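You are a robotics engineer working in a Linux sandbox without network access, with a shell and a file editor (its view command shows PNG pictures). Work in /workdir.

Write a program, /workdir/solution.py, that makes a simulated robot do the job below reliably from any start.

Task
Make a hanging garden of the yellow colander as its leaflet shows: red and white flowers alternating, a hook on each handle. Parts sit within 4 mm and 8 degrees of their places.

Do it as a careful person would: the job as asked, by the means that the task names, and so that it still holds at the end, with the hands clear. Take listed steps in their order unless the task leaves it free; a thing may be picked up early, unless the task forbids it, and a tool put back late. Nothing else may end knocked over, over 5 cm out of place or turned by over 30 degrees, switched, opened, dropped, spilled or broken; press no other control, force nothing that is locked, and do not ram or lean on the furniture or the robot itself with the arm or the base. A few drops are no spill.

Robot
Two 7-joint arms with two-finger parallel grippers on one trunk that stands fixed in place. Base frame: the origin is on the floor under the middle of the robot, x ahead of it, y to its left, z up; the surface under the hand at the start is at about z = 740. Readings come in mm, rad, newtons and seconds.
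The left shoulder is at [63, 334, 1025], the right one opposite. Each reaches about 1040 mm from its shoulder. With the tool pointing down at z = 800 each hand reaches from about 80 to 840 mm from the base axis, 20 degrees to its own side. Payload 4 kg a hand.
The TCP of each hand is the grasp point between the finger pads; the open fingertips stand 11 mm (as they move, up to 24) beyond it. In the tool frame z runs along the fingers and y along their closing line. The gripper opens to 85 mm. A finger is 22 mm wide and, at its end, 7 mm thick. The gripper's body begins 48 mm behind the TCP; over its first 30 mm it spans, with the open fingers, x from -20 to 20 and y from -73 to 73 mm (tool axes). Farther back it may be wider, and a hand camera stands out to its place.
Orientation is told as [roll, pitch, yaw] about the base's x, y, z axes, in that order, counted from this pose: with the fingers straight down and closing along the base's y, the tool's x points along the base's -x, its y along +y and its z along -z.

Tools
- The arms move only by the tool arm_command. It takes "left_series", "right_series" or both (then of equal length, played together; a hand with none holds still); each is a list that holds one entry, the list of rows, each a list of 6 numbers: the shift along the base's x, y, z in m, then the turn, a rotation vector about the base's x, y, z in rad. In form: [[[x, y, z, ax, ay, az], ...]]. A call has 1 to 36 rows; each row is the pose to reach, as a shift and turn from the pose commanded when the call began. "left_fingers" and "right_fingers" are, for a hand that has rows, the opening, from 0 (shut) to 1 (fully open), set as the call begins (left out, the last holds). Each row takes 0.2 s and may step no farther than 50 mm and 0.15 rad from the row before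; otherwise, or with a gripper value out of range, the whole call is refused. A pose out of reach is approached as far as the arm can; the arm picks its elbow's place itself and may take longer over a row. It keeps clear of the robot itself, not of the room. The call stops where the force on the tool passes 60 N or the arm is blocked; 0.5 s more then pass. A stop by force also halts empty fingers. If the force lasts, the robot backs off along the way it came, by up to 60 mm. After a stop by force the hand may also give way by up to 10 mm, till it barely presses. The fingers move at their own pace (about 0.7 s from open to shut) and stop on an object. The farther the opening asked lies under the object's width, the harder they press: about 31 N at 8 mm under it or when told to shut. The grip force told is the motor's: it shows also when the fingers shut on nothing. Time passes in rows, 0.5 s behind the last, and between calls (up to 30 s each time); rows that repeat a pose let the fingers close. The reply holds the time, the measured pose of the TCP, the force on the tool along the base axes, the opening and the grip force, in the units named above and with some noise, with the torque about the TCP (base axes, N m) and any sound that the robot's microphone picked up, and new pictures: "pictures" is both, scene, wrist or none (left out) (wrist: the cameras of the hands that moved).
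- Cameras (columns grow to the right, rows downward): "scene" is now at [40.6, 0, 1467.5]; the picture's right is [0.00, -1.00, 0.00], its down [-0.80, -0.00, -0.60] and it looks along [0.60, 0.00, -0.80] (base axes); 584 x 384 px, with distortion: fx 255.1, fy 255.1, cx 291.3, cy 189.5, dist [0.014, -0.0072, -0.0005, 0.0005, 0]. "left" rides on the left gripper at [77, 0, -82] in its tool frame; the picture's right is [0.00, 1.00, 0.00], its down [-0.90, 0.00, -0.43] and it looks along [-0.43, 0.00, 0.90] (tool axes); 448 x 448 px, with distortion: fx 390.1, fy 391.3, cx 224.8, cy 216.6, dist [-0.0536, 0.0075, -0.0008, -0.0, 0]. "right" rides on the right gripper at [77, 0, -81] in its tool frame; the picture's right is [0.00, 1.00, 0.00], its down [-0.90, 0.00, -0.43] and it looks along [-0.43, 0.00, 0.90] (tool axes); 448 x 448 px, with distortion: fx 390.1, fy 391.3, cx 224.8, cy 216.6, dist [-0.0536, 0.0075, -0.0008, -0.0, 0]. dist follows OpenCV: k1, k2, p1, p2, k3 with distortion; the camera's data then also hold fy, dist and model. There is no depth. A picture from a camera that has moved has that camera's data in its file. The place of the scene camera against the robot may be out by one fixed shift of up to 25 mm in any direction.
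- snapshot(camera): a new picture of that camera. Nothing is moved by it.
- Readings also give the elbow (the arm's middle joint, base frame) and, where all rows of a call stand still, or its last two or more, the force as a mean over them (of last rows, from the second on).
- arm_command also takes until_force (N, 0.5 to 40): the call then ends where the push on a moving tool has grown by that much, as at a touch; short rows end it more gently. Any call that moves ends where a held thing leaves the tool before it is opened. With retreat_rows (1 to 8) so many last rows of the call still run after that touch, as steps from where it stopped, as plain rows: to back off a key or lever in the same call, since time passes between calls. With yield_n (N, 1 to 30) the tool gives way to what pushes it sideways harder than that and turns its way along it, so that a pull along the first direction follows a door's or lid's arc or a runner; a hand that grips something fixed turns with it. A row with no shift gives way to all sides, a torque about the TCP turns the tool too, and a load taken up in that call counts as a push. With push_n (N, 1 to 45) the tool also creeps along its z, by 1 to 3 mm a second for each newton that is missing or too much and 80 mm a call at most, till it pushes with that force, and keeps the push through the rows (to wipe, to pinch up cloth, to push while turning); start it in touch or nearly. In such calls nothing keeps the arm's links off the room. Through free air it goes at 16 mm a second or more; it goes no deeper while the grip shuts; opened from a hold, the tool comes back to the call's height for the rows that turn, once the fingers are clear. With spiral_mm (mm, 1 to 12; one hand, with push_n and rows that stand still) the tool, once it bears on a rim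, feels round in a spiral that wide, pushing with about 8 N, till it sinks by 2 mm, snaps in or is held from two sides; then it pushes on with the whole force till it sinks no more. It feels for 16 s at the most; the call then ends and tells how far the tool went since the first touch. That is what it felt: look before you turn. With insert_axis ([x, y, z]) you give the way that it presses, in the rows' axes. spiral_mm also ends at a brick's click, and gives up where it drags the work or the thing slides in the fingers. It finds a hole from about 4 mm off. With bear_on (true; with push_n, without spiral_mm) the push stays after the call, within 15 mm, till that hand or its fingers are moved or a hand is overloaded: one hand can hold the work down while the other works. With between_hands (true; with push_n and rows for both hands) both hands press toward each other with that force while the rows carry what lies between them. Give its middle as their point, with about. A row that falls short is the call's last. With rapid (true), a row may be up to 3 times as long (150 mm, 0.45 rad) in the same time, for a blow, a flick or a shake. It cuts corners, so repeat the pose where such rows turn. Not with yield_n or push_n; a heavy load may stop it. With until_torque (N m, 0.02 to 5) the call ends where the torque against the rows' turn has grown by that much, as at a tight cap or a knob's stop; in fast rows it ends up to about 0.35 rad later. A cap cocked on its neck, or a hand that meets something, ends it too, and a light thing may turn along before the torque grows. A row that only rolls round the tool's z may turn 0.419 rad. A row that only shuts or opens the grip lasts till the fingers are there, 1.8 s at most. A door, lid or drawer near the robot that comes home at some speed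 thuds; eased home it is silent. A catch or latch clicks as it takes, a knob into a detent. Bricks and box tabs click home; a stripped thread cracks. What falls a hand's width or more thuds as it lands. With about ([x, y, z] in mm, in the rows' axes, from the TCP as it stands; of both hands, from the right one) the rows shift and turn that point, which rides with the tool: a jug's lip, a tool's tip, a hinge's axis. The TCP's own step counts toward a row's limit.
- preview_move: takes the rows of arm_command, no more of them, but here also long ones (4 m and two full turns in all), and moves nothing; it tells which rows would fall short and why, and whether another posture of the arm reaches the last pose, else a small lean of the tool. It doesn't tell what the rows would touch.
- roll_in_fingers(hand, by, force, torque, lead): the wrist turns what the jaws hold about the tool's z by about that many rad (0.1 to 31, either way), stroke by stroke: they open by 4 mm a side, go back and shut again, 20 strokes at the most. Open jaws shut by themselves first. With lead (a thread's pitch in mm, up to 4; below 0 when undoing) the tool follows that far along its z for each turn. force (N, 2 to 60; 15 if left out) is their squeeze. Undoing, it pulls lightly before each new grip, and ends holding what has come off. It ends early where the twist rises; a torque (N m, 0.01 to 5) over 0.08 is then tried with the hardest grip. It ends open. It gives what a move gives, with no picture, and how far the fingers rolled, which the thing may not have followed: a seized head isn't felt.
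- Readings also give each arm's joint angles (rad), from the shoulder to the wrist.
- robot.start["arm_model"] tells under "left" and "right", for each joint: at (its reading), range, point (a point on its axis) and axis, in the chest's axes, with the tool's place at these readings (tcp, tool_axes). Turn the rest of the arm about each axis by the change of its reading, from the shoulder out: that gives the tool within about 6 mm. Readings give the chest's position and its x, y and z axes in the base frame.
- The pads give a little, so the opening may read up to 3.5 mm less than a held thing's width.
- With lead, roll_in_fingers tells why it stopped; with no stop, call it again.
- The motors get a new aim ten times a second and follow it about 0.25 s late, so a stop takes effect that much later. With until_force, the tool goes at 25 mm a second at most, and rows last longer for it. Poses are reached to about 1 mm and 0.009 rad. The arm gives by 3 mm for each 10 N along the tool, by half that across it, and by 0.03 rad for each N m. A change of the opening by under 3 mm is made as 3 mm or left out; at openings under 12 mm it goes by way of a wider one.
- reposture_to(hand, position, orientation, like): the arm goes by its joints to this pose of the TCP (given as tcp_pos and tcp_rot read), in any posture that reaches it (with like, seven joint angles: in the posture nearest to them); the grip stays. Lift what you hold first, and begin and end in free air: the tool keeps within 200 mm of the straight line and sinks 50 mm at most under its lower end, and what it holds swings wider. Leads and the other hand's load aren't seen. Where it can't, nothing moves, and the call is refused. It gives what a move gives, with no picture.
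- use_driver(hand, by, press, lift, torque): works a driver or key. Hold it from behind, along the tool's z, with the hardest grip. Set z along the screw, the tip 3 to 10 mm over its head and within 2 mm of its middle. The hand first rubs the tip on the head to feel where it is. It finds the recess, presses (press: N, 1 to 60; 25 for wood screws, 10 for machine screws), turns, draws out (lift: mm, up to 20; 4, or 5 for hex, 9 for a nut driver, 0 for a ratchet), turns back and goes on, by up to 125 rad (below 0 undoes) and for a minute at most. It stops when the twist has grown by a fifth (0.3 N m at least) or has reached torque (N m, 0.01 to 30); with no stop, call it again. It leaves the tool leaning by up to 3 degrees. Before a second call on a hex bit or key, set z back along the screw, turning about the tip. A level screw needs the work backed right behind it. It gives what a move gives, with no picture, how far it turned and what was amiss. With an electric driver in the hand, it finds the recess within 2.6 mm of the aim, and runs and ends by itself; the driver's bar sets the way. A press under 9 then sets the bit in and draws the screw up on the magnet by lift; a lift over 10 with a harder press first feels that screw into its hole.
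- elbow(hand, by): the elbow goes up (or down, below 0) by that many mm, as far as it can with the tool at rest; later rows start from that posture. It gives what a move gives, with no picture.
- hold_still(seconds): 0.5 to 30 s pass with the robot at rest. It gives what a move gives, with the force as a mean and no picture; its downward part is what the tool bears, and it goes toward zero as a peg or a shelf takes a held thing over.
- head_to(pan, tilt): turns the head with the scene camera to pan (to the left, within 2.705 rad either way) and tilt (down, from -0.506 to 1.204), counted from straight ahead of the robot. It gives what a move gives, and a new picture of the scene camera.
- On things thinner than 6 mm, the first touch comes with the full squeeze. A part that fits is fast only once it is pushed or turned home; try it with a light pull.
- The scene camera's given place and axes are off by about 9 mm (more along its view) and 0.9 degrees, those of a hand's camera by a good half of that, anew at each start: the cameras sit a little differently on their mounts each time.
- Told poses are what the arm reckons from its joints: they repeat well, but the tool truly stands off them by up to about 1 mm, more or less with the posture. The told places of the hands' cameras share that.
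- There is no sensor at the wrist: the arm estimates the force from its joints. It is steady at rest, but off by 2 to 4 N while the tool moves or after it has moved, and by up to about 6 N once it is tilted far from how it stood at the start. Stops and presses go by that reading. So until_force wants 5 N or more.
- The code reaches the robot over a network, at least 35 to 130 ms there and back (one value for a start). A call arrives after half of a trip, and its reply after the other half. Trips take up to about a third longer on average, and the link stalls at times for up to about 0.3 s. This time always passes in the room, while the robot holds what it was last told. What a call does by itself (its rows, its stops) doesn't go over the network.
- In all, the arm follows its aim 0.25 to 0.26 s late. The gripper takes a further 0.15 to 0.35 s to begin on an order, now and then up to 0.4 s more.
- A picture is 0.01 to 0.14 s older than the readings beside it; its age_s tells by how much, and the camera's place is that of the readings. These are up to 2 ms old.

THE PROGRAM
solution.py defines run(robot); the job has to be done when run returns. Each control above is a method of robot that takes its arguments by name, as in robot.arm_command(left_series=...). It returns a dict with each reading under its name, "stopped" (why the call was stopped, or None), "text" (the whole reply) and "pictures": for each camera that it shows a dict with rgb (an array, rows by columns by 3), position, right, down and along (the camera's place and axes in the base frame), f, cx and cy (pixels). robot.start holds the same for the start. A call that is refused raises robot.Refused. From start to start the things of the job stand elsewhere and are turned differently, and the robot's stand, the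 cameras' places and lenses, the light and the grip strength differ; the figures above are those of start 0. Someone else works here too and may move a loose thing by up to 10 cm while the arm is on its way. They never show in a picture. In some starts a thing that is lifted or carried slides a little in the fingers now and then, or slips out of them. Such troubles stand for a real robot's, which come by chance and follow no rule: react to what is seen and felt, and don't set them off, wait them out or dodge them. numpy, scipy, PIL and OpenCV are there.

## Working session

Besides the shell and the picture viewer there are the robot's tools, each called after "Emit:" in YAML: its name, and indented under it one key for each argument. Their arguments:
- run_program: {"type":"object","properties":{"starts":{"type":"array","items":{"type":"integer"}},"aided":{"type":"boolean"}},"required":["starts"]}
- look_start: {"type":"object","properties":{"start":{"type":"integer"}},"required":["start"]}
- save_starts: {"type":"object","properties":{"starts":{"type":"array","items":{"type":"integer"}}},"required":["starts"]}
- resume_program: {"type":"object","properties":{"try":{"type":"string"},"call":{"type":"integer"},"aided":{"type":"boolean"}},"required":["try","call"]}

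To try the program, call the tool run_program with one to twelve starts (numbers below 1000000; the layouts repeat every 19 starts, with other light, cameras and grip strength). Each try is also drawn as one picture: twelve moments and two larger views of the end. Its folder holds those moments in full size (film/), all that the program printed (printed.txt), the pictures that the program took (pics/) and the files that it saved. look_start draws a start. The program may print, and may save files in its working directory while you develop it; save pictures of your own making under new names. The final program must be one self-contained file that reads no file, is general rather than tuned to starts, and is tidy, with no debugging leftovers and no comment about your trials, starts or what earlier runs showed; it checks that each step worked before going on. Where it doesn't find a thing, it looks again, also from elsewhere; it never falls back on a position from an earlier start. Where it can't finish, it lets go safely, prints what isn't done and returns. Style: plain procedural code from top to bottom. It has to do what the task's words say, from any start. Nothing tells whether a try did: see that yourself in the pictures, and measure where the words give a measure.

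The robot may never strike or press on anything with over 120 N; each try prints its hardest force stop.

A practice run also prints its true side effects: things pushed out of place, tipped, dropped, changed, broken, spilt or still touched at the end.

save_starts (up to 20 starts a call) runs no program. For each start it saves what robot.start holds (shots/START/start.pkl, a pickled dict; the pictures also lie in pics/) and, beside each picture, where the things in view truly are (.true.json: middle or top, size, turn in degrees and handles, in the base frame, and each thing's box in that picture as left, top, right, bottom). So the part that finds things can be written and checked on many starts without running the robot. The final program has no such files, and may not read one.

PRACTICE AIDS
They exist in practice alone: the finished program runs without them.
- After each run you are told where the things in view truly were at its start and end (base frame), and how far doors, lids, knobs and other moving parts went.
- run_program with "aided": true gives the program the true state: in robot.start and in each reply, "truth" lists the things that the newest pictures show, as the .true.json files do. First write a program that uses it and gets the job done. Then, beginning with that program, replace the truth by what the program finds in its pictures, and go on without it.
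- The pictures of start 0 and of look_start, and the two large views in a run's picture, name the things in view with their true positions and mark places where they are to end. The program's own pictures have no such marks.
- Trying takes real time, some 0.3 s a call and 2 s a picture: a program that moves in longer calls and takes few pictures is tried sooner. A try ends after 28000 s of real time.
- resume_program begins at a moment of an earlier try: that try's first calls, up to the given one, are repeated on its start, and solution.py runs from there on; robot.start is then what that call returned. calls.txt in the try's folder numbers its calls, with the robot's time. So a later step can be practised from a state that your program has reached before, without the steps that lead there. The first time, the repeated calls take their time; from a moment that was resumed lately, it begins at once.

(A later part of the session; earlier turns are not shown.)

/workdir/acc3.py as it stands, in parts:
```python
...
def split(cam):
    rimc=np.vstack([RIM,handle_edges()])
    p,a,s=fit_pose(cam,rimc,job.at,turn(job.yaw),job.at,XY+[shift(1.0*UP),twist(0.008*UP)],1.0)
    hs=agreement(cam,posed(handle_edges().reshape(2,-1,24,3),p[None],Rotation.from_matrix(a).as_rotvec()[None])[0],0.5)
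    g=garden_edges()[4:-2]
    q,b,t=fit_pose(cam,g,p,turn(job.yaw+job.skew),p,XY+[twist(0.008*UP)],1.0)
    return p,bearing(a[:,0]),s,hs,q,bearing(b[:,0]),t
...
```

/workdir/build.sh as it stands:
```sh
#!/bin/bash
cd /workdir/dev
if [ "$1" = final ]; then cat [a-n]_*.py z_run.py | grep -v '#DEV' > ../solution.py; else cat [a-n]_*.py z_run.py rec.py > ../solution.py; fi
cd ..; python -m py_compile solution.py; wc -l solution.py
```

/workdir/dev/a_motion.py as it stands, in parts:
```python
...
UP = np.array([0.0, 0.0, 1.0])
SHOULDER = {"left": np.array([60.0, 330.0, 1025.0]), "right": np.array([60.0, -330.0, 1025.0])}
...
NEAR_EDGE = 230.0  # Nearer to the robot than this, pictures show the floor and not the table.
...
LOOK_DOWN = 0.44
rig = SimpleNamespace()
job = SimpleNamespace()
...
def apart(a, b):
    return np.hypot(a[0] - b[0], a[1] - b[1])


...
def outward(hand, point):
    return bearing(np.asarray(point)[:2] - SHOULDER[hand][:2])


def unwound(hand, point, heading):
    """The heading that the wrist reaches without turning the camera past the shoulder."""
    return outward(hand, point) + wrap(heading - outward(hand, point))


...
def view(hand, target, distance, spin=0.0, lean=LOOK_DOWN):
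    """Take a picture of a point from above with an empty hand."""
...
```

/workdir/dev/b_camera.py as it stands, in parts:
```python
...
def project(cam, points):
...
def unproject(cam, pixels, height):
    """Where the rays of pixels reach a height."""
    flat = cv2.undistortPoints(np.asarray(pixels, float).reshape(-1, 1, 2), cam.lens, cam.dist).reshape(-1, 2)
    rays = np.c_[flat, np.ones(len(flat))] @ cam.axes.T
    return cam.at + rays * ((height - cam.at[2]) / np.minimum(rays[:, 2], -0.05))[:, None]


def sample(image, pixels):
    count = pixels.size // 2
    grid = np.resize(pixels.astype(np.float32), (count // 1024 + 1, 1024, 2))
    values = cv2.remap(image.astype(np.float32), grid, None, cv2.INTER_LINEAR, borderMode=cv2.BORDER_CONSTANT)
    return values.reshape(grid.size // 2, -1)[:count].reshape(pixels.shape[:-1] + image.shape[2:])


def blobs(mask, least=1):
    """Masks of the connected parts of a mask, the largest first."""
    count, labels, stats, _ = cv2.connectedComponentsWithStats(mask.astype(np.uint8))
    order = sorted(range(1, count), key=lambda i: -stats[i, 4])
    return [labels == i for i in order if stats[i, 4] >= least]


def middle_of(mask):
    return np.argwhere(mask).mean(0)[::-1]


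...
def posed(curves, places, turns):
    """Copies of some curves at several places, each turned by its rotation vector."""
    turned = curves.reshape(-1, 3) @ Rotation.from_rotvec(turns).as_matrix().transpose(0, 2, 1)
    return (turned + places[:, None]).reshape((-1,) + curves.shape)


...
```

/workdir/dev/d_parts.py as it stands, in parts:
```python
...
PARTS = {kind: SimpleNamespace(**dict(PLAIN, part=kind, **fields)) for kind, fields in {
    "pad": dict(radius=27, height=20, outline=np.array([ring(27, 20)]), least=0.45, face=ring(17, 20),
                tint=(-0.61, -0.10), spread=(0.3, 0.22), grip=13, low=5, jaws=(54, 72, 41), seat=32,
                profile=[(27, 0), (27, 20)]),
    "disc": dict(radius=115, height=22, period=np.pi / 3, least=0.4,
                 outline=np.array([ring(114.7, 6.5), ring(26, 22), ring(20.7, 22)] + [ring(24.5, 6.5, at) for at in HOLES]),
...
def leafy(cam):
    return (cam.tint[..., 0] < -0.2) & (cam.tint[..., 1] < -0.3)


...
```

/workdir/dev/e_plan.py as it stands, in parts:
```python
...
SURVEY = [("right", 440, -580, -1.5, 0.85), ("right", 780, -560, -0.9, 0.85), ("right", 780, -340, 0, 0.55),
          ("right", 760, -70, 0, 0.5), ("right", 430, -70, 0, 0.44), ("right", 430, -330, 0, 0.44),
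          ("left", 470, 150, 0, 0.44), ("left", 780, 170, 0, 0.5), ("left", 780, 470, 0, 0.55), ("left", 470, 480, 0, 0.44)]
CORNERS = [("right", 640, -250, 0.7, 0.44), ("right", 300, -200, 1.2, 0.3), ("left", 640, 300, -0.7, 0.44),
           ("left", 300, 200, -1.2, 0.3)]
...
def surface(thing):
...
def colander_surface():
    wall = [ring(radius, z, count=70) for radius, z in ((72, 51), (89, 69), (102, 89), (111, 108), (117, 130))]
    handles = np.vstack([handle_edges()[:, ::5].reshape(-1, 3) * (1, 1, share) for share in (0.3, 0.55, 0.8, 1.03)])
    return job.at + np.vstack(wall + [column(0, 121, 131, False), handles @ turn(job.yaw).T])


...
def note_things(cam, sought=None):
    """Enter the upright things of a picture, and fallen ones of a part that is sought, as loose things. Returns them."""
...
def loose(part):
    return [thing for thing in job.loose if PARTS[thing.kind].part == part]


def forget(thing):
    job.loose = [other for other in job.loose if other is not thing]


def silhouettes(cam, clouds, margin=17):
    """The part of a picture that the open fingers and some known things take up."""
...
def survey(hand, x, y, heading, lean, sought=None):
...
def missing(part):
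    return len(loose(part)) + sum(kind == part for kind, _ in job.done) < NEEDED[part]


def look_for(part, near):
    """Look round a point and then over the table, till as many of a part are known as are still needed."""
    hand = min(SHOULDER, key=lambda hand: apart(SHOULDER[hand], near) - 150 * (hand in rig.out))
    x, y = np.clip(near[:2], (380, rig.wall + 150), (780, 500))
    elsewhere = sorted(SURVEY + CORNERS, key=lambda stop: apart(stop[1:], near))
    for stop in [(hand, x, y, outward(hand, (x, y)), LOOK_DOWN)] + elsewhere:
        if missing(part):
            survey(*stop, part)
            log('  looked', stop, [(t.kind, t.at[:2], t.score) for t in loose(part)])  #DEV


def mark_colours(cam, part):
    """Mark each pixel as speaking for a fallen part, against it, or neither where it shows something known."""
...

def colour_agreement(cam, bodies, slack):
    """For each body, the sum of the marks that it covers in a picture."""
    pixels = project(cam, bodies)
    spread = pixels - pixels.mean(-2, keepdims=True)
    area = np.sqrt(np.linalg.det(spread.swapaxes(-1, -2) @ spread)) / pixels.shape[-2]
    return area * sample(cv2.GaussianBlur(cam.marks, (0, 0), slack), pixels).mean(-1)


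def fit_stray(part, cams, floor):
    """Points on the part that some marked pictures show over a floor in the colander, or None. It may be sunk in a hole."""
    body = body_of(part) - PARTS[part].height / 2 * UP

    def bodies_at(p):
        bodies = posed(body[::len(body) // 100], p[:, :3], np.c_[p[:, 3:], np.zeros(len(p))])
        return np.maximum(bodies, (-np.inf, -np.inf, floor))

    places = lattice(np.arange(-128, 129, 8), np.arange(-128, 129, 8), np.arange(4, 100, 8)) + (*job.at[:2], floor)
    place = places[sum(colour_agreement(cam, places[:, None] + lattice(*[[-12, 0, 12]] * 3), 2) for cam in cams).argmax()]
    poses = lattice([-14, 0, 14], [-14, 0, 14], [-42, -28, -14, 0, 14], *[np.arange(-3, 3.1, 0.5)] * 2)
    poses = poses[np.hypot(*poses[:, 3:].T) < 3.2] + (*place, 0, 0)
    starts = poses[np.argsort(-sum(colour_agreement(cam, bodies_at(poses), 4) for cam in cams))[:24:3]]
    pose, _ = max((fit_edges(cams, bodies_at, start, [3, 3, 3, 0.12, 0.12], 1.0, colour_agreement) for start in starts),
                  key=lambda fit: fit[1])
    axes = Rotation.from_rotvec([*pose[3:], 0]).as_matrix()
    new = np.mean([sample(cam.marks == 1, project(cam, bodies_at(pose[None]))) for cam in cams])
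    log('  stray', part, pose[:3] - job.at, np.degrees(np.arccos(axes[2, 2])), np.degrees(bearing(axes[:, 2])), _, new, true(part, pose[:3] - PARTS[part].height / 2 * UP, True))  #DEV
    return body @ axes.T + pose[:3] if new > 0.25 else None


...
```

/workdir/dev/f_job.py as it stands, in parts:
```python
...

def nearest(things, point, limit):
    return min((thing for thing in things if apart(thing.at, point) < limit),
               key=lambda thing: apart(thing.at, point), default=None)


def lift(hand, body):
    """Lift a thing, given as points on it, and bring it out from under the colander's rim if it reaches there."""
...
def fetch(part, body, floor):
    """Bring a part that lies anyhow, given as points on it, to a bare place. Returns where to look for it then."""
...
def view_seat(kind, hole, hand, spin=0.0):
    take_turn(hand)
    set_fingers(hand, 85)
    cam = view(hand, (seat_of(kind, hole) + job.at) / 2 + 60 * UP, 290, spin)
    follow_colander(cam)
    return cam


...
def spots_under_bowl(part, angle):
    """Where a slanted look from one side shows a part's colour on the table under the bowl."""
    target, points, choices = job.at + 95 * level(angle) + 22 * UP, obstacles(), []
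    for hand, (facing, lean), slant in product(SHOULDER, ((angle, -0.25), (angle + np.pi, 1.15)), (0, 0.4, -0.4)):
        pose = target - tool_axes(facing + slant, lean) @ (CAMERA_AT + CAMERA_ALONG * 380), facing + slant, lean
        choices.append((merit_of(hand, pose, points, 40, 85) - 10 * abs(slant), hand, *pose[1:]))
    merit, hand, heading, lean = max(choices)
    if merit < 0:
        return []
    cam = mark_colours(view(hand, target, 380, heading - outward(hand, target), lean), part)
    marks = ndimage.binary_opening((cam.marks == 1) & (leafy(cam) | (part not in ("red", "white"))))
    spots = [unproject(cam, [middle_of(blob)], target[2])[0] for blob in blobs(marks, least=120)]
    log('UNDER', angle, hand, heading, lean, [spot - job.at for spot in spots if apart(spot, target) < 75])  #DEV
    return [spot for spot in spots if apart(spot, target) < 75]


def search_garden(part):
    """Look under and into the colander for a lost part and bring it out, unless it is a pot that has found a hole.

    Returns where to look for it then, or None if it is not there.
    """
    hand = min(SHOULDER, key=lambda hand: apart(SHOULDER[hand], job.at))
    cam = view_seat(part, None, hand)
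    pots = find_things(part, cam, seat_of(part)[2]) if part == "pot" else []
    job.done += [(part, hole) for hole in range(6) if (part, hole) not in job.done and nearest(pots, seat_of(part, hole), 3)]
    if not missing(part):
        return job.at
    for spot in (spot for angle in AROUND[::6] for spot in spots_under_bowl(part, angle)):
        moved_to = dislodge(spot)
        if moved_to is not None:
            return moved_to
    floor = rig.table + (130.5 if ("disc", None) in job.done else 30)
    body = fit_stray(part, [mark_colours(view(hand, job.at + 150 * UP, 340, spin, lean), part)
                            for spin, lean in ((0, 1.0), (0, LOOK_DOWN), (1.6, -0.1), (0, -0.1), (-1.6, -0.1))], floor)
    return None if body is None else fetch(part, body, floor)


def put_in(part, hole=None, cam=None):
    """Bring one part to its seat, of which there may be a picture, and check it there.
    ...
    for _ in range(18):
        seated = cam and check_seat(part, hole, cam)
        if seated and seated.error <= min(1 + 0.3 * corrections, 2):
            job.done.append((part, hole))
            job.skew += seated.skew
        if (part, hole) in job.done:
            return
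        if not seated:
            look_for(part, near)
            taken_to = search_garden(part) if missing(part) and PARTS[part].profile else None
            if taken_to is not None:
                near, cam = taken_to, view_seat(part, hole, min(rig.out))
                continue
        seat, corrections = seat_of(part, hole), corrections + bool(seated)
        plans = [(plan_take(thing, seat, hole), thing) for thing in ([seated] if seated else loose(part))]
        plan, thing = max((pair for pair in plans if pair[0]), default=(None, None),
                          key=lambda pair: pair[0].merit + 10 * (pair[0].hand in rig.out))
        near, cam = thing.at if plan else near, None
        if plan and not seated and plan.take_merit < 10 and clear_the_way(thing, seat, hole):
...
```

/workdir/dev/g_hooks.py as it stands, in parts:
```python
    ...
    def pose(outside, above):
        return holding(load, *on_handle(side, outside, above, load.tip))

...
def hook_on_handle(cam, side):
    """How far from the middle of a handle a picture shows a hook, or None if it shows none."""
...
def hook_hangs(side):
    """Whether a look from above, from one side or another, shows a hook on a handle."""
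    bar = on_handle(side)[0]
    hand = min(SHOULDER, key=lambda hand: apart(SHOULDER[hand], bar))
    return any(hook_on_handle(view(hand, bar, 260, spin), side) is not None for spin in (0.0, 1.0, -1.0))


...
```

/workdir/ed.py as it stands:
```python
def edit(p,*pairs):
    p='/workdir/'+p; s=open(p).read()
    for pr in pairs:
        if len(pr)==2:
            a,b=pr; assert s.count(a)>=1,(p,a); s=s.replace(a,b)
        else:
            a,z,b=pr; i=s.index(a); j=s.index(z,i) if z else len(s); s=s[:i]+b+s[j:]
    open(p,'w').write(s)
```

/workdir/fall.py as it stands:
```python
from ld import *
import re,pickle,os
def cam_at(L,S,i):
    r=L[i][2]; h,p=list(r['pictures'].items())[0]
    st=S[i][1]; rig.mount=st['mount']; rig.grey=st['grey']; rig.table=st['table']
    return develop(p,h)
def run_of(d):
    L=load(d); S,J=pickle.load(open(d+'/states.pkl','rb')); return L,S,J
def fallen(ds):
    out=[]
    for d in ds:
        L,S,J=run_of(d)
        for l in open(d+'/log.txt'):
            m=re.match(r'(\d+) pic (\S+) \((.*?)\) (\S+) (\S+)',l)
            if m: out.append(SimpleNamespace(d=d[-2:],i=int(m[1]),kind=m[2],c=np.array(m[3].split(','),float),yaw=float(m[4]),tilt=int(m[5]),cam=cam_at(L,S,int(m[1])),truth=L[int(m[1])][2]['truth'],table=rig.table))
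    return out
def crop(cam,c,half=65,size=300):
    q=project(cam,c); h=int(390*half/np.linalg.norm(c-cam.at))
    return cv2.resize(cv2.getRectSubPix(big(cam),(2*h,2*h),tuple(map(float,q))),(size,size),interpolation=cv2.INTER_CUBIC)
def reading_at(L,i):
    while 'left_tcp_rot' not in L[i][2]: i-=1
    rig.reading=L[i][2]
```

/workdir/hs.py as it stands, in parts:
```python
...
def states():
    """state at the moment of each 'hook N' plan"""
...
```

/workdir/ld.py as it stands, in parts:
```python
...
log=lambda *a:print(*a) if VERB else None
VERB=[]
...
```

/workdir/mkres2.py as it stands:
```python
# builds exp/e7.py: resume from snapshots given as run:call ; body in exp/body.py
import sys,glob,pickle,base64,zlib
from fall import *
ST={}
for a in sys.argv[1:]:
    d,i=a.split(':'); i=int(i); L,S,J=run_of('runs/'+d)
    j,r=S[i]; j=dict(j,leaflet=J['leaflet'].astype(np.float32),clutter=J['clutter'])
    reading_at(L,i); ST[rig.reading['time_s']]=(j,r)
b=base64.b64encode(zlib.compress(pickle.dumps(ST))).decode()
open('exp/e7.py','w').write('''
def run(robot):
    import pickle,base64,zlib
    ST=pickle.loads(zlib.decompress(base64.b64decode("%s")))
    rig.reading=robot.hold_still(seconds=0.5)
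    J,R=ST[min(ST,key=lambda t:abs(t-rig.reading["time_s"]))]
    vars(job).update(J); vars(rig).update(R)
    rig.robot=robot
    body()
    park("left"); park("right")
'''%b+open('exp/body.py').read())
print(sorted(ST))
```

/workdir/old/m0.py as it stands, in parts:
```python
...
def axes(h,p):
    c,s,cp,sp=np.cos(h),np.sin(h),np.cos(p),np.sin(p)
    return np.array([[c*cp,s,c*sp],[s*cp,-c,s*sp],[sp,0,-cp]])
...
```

```bash
cd /workdir; python - <<'E'
from ed import edit
edit('dev/e_plan.py',
('''def colour_agreement(cam, bodies, slack):''','''def stray_spots(cam, part):
    """Where on the table a picture shows a patch of a part's colour that is not accounted for."""
    marks = ndimage.binary_opening((mark_colours(cam, part).marks == 1) & (leafy(cam) | (part not in ("red", "white"))))
    return [unproject(cam, [middle_of(blob)], rig.table + 22)[0] for blob in blobs(marks, least=120)]


def suspects(cam, part):
    """Those stray spots of a look from above that lie in the open, away from the colander and the clutter."""
    others = silhouettes(cam, [colander_surface()] + [surface(thing) for thing in job.loose if PARTS[thing.kind].part != part], 3)
    return [spot for spot in stray_spots(cam, part)
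            if NEAR_EDGE + 20 < spot[0] < 960 and rig.wall + 15 < spot[1] < 800 and not sample(others, project(cam, spot)[None])[0]
            and cdist([spot], job.clutter).min(initial=100) > 45]


def colour_agreement(cam, bodies, slack):'''))
E
grep -n "def sample" -A8 dev/b_camera.py; cat > tsus.py <<'E'
from fall import *
import sys
from multiprocessing import Pool
def one(d):
    if not os.path.exists(d+'/states.pkl'): return ''
    L,S,J=run_of(d); job.leaflet=J['leaflet']; job.clutter=J['clutter']
    st=int([l for l in open(d+'/log.txt') if ' stock ' in l][0].split()[0])
    ks=[k for k in sorted(S) if k<=st][-10:]; nxt=min(k for k in S if k>st)
    out={}
    for k in ks:
        vars(job).update(S[nxt][0]); cam=cam_at(L,S,k); rig.wall=S[nxt][1]['wall']
        for part in ('pad','cup','pot','red','stopper'):
            for s in suspects(cam,part):
                if all(apart(s,o)>40 for o in out.get(part,[])): out.setdefault(part,[]).append(s)
    return d[5:]+' '+' '.join(p+':'+''.join('(%d,%d)'%tuple(s[:2]) for s in v[:7])+('+%d'%(len(v)-7) if len(v)>7 else '') for p,v in out.items())
if __name__=='__main__':
    with Pool(2) as p:
        for o in p.imap(one,sys.argv[1:]): print(o)
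E
OMP_NUM_THREADS=1 python tsus.py runs/037_* runs/046_start6[2-9] runs/067*
```

```text
50:def sample(image, pixels):
51-    count = pixels.size // 2
52-    grid = np.resize(pixels.astype(np.float32), (count // 1024 + 1, 1024, 2))
53-    values = cv2.remap(image.astype(np.float32), grid, None, cv2.INTER_LINEAR, borderMode=cv2.BORDER_CONSTANT)
54-    return values.reshape(grid.size // 2, -1)[:count].reshape(pixels.shape[:-1] + image.shape[2:])
55-
56-
57-def blobs(mask, least=1):
58-    """Masks of the connected parts of a mask, the largest first."""
037_start49 cup:(495,-373)(606,-237)(642,-457)(552,-208)(530,-401)(532,-480)(597,-488)+13
037_start50 cup:(541,-320)(687,-245)(586,-573)(714,44)(665,27)(899,692)(504,560)+6
037_start51 cup:(598,-433)(541,-444)(640,-439)(507,-226)(544,-358)(554,-212)(501,-323)+10
037_start52 cup:(642,-476)(500,-383)(389,-547)(272,25)(508,494)(301,458)(355,527)+1
037_start53 cup:(635,-602)(595,-656)(676,-606)(551,-263)(503,-253)(698,-193)(435,-561)+15
037_start55 cup:(261,-306)(309,-350)(480,92)(563,82)(521,85)(660,60)(502,467)+7
037_start56 cup:(534,-430)(597,-370)(537,-371)(501,-330)(559,-202)(269,-21)(262,-203)+16
037_start57 cup:(351,-456)(303,-392)(258,-381)(417,-53)(509,481)(304,502)(355,531)+2
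037_start58 cup:(490,-482)(262,-109)(390,-524)(258,-333)(430,-549)(352,-468)(305,-323)+7
037_start59 cup:(537,-256)(529,-465)(500,-216)(638,-445)(597,-402)(465,-57)(496,-89)+13
037_start60 cup:(501,-244)(495,-431)(534,-219)(298,-423)(351,-357)(347,-450)(390,-486)+2
037_start61 cup:(575,333)(533,336)(291,469)(341,434)(350,611)
046_start62 cup:(651,-190)(325,-169)(396,-563)(433,-580)(264,-239)(259,-465)(366,-183)+11
046_start63 cup:(641,-427)(527,-477)(597,-415)(413,-52)(432,-523)(348,-451)(395,-484)+10
046_start64 cup:(530,-459)(540,-270)(499,-262)(597,-424)(640,-433)(298,474)(354,569)+1
046_start65 cup:(529,-431)(595,-399)(763,-92)(600,-289)(545,-273)(258,-349)(403,-231)+18
046_start66 cup:(252,-664)(587,-747)(542,-709)(630,-757)(542,-405)(675,-761)(262,-294)+13 stopper:(611,512)
046_start67 cup:(536,-438)(595,-704)(501,-316)(511,-208)(534,71)(537,146)(505,337)+7
046_start68 cup:(606,-259)(517,-392)(552,-211)(760,-87)(644,-294)(645,-205)(530,-478)+20
046_start69 cup:(541,-331)(689,15)(749,-100)(900,690)(500,553)(582,213)(670,198)+3
067_start143 cup:(925,-749)(535,-444)(527,-703)(510,-207)(501,-315)(311,-401)(263,-376)+8
```

```bash
cd /workdir; python - <<'E'
from ed import edit
edit('dev/e_plan.py',
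('''def suspects(cam, part):
    """Those stray spots of a look from above that lie in the open, away from the colander and the clutter."""
    others = silhouettes(cam, [colander_surface()] + [surface(thing) for thing in job.loose if PARTS[thing.kind].part != part], 3)
    return [spot for spot in stray_spots(cam, part)
            if NEAR_EDGE + 20 < spot[0] < 960 and rig.wall + 15 < spot[1] < 800 and not sample(others, project(cam, spot)[None])[0]
            and cdist([spot], job.clutter).min(initial=100) > 45]
''','''def suspects(cam, part):
    """The stray spots that lie in the open, away from all that is known. The cup's colour is too like the table's for that."""
    if part == "cup" or not PARTS[part].profile:
        return []
    known = silhouettes(cam, [colander_surface()] + [surface(thing) for thing in job.loose], 3)
    return [spot for spot in stray_spots(cam, part)
            if NEAR_EDGE + 20 < spot[0] < 960 and rig.wall + 15 < spot[1] < 800
            and not sample(known, project(cam, spot[None]))[0] and cdist([spot], job.clutter).min(initial=100) > 45]
'''),
('''    """Look round a point and then over the table, till as many of a part are known as are still needed."""
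''','''    """Look round a point and then over the table, till as many of a part are known as are still needed.

    Returns the spots that have the part's colour, but where not even a closer look made it out.
    """
'''),
('''    elsewhere = sorted(SURVEY + CORNERS, key=lambda stop: apart(stop[1:], near))
    for stop in [(hand, x, y, outward(hand, (x, y)), LOOK_DOWN)] + elsewhere:
        if missing(part):
            survey(*stop, part)
            log('  looked', stop, [(t.kind, t.at[:2], t.score) for t in loose(part)])  #DEV
''','''    elsewhere, doubtful = sorted(SURVEY + CORNERS, key=lambda stop: apart(stop[1:], near)), []
    for stop in [(hand, x, y, outward(hand, (x, y)), LOOK_DOWN)] + elsewhere:
        if missing(part):
            for spot in suspects(survey(*stop, part), part):
                if missing(part) and all(apart(spot, old) > 50 for old in doubtful):
                    note_things(view(stop[0], spot, 370), part)
                    log('  suspect', spot)  #DEV
                    doubtful += [] if nearest(loose(part), spot, 45) else [spot]
            log('  looked', stop, [(t.kind, t.at[:2], t.score) for t in loose(part)])  #DEV
    return doubtful
'''),
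('''def fit_stray(part, cams, floor):
    """Points on the part that some marked pictures show over a floor in the colander, or None. It may be sunk in a hole."""
''','''def fit_stray(part, cams, centre, floor):
    """Points on the part that some marked pictures show over a floor round a centre, or None. It may be sunk in a hole."""
'''),
('np.arange(4, 100, 8)) + (*job.at[:2], floor)','np.arange(4, 100, 8)) + (*centre[:2], floor)'),
('''def forget(thing):''','''def nearest(things, point, limit):
    return min((thing for thing in things if apart(thing.at, point) < limit),
               key=lambda thing: apart(thing.at, point), default=None)


def forget(thing):'''))
edit('dev/f_job.py',
('''def nearest(things, point, limit):
    return min((thing for thing in things if apart(thing.at, point) < limit),
               key=lambda thing: apart(thing.at, point), default=None)


''',''),
('''    cam = mark_colours(view(hand, target, 380, heading - outward(hand, target), lean), part)
    marks = ndimage.binary_opening((cam.marks == 1) & (leafy(cam) | (part not in ("red", "white"))))
    spots = [unproject(cam, [middle_of(blob)], target[2])[0] for blob in blobs(marks, least=120)]
''','''    spots = stray_spots(view(hand, target, 380, heading - outward(hand, target), lean), part)
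'''),
('''def search_garden(part):
    """Look under and into the colander for a lost part and bring it out, unless it is a pot that has found a hole.

    Returns where to look for it then, or None if it is not there.
    """
    hand = min(SHOULDER, key=lambda hand: apart(SHOULDER[hand], job.at))
    cam = view_seat(part, None, hand)
''','''def fetch_stray(part, centre, floor):
    """Look at a place from all sides, and fetch a part that lies there. Returns where to look for it then, or None."""
    target = np.array([*centre[:2], rig.table + 150])
    cams = [mark_colours(view(nearer_hand(target), target, 340, spin, lean), part)
            for spin, lean in ((0, 1.0), (0, LOOK_DOWN), (1.6, -0.1), (0, -0.1), (-1.6, -0.1))]
    body = fit_stray(part, cams, centre, floor)
    return None if body is None else fetch(part, body, floor)


def recover(part, doubtful):
    """Bring out a lost part from a doubtful spot, or from under or in the colander, unless it is a pot that found a hole.

    Returns where to look for it then, or None if it is not there.
    """
    for spot in doubtful[:3]:
        moved_to = fetch_stray(part, spot, rig.table)
        if moved_to is not None:
            return moved_to
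    cam = view_seat(part, None, nearer_hand(job.at))
'''),
('''    floor = rig.table + (130.5 if ("disc", None) in job.done else 30)
    body = fit_stray(part, [mark_colours(view(hand, job.at + 150 * UP, 340, spin, lean), part)
                            for spin, lean in ((0, 1.0), (0, LOOK_DOWN), (1.6, -0.1), (0, -0.1), (-1.6, -0.1))], floor)
    return None if body is None else fetch(part, body, floor)
''','''    return fetch_stray(part, job.at, rig.table + (130.5 if ("disc", None) in job.done else 30))
'''),
('''            look_for(part, near)
            taken_to = search_garden(part) if missing(part) and PARTS[part].profile else None
''','''            doubtful = look_for(part, near)
            taken_to = recover(part, doubtful) if missing(part) and PARTS[part].profile else None
'''))
edit('dev/g_hooks.py',('''    hand = min(SHOULDER, key=lambda hand: apart(SHOULDER[hand], bar))
    return any(hook_on_handle(view(hand, bar, 260, spin), side)''','''    return any(hook_on_handle(view(nearer_hand(bar), bar, 260, spin), side)'''))
edit('dev/a_motion.py',('''def unwound(hand''','''def nearer_hand(point):
    return min(SHOULDER, key=lambda hand: apart(SHOULDER[hand], point))


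def unwound(hand'''))
E
grep -n "search_garden\|def project" -A3 dev/*.py | head -20
cat > exp/body.py <<'E'
def body():
    job.done=[('pad',None),('disc',None),('cup',None)]+[('pot',k) for k in (0,5,1,4)]
    job.loose=[t for t in job.loose if t.kind!='pot']
    job.failures=[]; job.load=None; rig.out={'right'}
    log('X plain', look_for('pot',job.at), [(t.kind,t.at) for t in loose('pot')])
    job.loose=[t for t in job.loose if t.kind!='pot' and t.kind!='lying pot']
    global find_things
    ft=find_things
    def blind(kind,cam,foot):
        return [t for t in ft(kind,cam,foot) if not (kind=='lying pot' and min(apart(t.at,(700,-595)),apart(t.at,(628,-250)))<40)]
    find_things=blind
    try:
        for hole in (2,3):
            put_in('pot',hole); log('X done')
    except RuntimeError as e: log('X FAILED',e)
E
python mkres2.py 067_start143:317; ./bx.sh e7
```

```text
dev/b_camera.py:32:def project(cam, points):
dev/b_camera.py-33-    local = (np.asarray(points, float) - cam.at) @ cam.axes
dev/b_camera.py-34-    x, y = np.moveaxis(np.clip(local[..., :2] / np.maximum(local[..., 2:], 1.0), -1.6, 1.6), -1, 0)
dev/b_camera.py-35-    k1, k2, p1, p2, k3 = cam.dist
[525.6]
```

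Emit:
resume_program:
  try: "066_start143"
  call: 348

```text
start 143: the program ran to its end; ended at 1829 s after 516 calls; force stops 0; side effects: none; picture: runs/069_start143/film.png
truly, at the start (base frame, mm): yellow colander middle [525.0, -62.0, 805.0], turned -180.0 degrees; blue cup stopper middle [462.0, 189.0, 756.0], turned -86.0 degrees; cork pot disc middle [811.0, 294.0, 751.0], turned 81.0 degrees; clay watering cup middle [558.0, 404.0, 780.0], turned -52.0 degrees; round drain pad middle [729.0, 49.0, 750.0], turned -70.0 degrees; white flower plug middle [664.0, -608.0, 788.0], turned 140.0 degrees; red flower plug middle [481.0, -244.0, 788.0], turned 99.0 degrees; little clay pot middle [516.0, -629.0, 767.0], turned 93.0 degrees; white flower plug middle [331.0, -315.0, 788.0], turned 147.0 degrees; little clay pot middle [591.0, -236.0, 767.0], turned -113.0 degrees; red flower plug middle [631.0, -400.0, 788.0], turned -105.0 degrees; little clay pot middle [460.0, -510.0, 767.0], turned 141.0 degrees; large steel hook middle [734.0, -283.0, 770.0], turned -103.0 degrees; little clay pot middle [545.0, -374.0, 767.0], turned 66.0 degrees; red flower plug middle [757.0, -543.0, 788.0], turned -103.0 degrees; little clay pot middle [754.0, -626.0, 767.0], turned 1.0 degrees
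truly, at the end (base frame, mm): yellow colander middle [525.0, -62.0, 805.0], turned -180.0 degrees; blue cup stopper middle [462.0, 189.0, 756.0], turned -86.0 degrees; cork pot disc middle [526.0, -61.0, 875.0], turned 60.0 degrees; clay watering cup middle [526.0, -62.0, 864.0], turned -151.0 degrees; white flower plug middle [662.0, -606.0, 788.0], turned 140.0 degrees; red flower plug middle [481.0, -244.0, 788.0], turned 99.0 degrees; little clay pot middle [592.0, -100.0, 857.0], turned 73.0 degrees; white flower plug middle [331.0, -315.0, 788.0], turned 147.0 degrees; little clay pot middle [460.0, -23.0, 857.0], turned 47.0 degrees; red flower plug middle [631.0, -400.0, 788.0], turned -105.0 degrees; little clay pot middle [526.0, 15.0, 857.0], turned -89.0 degrees; little clay pot middle [525.0, -140.0, 857.0], turned 153.0 degrees; red flower plug middle [757.0, -543.0, 788.0], turned -103.0 degrees; little clay pot middle [458.0, -101.0, 857.0], turned -151.0 degrees; little clay pot middle [593.0, -23.0, 857.0], turned -42.0 degrees; white flower plug middle [842.0, -546.0, 788.0], turned 128.0 degrees
```

```bash
cd /workdir; cp final_066.py solution.py; grep -v "garden\|drain\|seated\|  close\|  seen\|  down\|  held\|looked" runs/069_start143/log.txt | cut -c1-250; cat runs/069_start143/printed.txt
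```

```text
26   suspect [701.5 -591.7 761.7]
26 X plain () ((lying pot, [629.4 -250.2 739.7]), (lying pot, [698.3 -593.1 739.7]))
31   suspect [616.2 -248.2 761.7]
53   suspect [702.1 -592.0 761.7]
101   stray pot [92.8 -185.3 13.0] 167.81 177.46 130.22 0.81 
101 FETCH pot ((merit, 15.11), (hand, right), (pose, ([614.4 -247.2 768.3], 5.24, 0.00)), (opening, 62.00), (width, 52.77))
106   reached [-0.6 -0.6 10.3] stopped in row 9 (right hand): the force on the tool changed by as much as was asked; the commanded pose now lies on the row's line, as far along as the tool got
126   suspect [609.9 -248.0 761.7]
132   suspect [737.9 -598.5 761.7]
176   stray pot [86.4 -186.8 15.2] 167.11 138.35 131.03 0.81 
176 FETCH pot ((merit, 12.25), (hand, right), (pose, ([608.4 -248.2 768.9], 1.57, 0.40)), (opening, 62.00), (width, 51.91))
182   reached [-0.5 -5.7 13.6] stopped in row 9 (right hand): the force on the tool changed by as much as was asked; the commanded pose now lies on the row's line, as far along as the tool got
202   suspect [610.7 -246.9 761.7]
208   suspect [738.5 -598.4 761.7]
252   stray pot [84.9 -187.8 16.9] 30.81 -149.08 129.63 0.79 
252 FETCH pot ((merit, 11.88), (hand, right), (pose, ([606.8 -255.2 774.0], 6.11, 0.00)), (opening, 72.00), (width, 61.22))
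257   reached [-0.1 0.6 -0.0] None
259   grip 50.80 21.50
260   lay down [480.0 -380.0 789.0] 6.11 0.00
265   laid [0.8 0.1 -6.1] None
288   suspect [713.2 -593.7 761.7]
341   stray pot [186.0 -534.0 18.6] 72.55 177.86 87.03 0.59 
341 FETCH pot ((merit, 0.42), (hand, right), (pose, ([711.1 -595.2 773.3], 0.17, 0.00)), (opening, 72.00), (width, 60.82))
346   reached [-0.2 -0.1 0.2] None
348   grip 50.80 20.00
349   lay down [420.0 -500.0 778.9] 5.76 0.00
354   laid [0.4 0.5 -5.2] None
374 lying pot 2 [499.5 -381.5] right [345.0 0.0] 0.05 1.37 25.71 20.19 1533.60
385   grip 56.30 19.60 [-0.4 -0.7 0.2]
386   lay down [360.0 280.0 785.7] 1.40 1.37
395   laid [-0.6 1.1 -0.3] stopped in row 13 (right hand): the force on the tool changed by as much as was asked; the commanded pose now lies on the row's line, as far along as the tool got
407 pot 2 [360.7 289.7] left [290.0 340.0] 0.30 0.30 23.83 45.13 1617.90
418   grip 55.70 19.60 [-0.4 -0.1 0.0]
432 X done
432 lying pot 3 [410.4 -488.5] right [317.0 0.0] 0.05 0.05 25.34 5.04 1660.10
447   grip 56.00 19.60 [-0.4 0.4 0.1]
448   lay down [420.0 -500.0 776.1] 4.19 0.05
453   laid [0.9 0.7 -0.4] stopped in row 13 (right hand): the force on the tool changed by as much as was asked; the commanded pose now lies on the row's line, as far along as the tool got
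459 lying pot 3 [420.3 -499.4] right [61.0 0.0] -0.25 1.07 22.98 17.46 1717.70
470   grip 55.70 19.70 [-0.5 0.4 -0.5]
471   lay down [420.0 -500.0 785.9] 4.01 1.07
478   laid [-0.1 0.5 0.4] stopped in row 12 (right hand): the force on the tool changed by as much as was asked; the commanded pose now lies on the row's line, as far along as the tool got
485 pot 3 [417.3 -503.5] right [310.0 30.0] 0.45 0.45 25.17 41.55 1781.80
496   grip 55.10 19.40 [0.1 -0.4 -0.2]
513 X done
```

```bash
cd /workdir; python - <<'E'
from ed import edit
edit('dev/e_plan.py',
('''    def bodies_at(p):
        bodies = posed(body[::len(body) // 100], p[:, :3], np.c_[p[:, 3:], np.zeros(len(p))])
        return np.maximum(bodies, (-np.inf, -np.inf, floor))
''','''    def placed(points, p):
        bodies = posed(points, p[:, :3], np.c_[p[:, 3:], np.zeros(len(p))])
        return bodies + np.maximum(rig.table - bodies[:, :, 2:].min(1, keepdims=True), 0) * UP

    def bodies_at(p):
        return np.maximum(placed(body[::len(body) // 100], p), (-np.inf, -np.inf, floor))
'''),
('''    axes = Rotation.from_rotvec([*pose[3:], 0]).as_matrix()
    new =''','''    axes = Rotation.from_rotvec([*pose[3:], 0]).as_matrix()  #DEV
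    new ='''),
('return body @ axes.T + pose[:3] if new > 0.25 else None','return placed(body, pose[None])[0] if new > 0.25 else None'))
E
python - <<'E'
from fall import *
VERB.append(1)
L,S,J=run_of('runs/069_start143')
job.leaflet=J['leaflet']; job.clutter=J['clutter']
for i,c in ((101,(616,-248)),(176,(610,-248)),(252,(610,-247)),(341,(713,-594))):
    ks=[k for k in sorted(S) if k<=i][-5:]
    vars(job).update(S[i][0]); vars(rig).update(S[i][1])
    cams=[mark_colours(cam_at(L,S,k),'pot') for k in ks]
    b=fit_stray('pot',cams,np.array(c),rig.table)
    print(b.mean(0),b[:,2].min(),b[:,2].max())
E
```

```text
  stray pot [  95.99 -186.1   -18.16] 76.5851852756492 -14.116294494052447 123.03944832887093 0.7655563 
[ 622.   -248.27  763.9 ] 739.6519501226737 797.3459005620203
  stray pot [  88.95 -188.8   -12.39] 75.81095672175185 -28.364264475795128 122.89561711014248 0.7640824 
[ 615.56 -250.83  763.64] 739.6519501226737 797.3592235458459
  stray pot [  89.35 -187.3   -26.66] 69.78193534028559 -26.236441907730775 123.21861345294792 0.76747864 
[ 616.08 -249.39  764.87] 739.6519501226737 800.3569377370728
  stray pot [ 184.02 -532.81  -10.66] 79.48868437064108 178.12947169465605 84.84149064629464 0.57479924 
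[ 710.74 -594.74  764.67] 739.6519501226737 797.115931270264
```

```bash
cd /workdir; ./build.sh final; python lint.py 125; python -m pyflakes solution.py 2>&1 | head; cp solution.py final_070.py; rm -rf dev_bak_070; cp -r dev dev_bak_070; grep -c "log(\|#DEV\|open(" solution.py
```

```text
1956 solution.py
long [(861, 127)]
python3.13: No module named pyflakes
4
```

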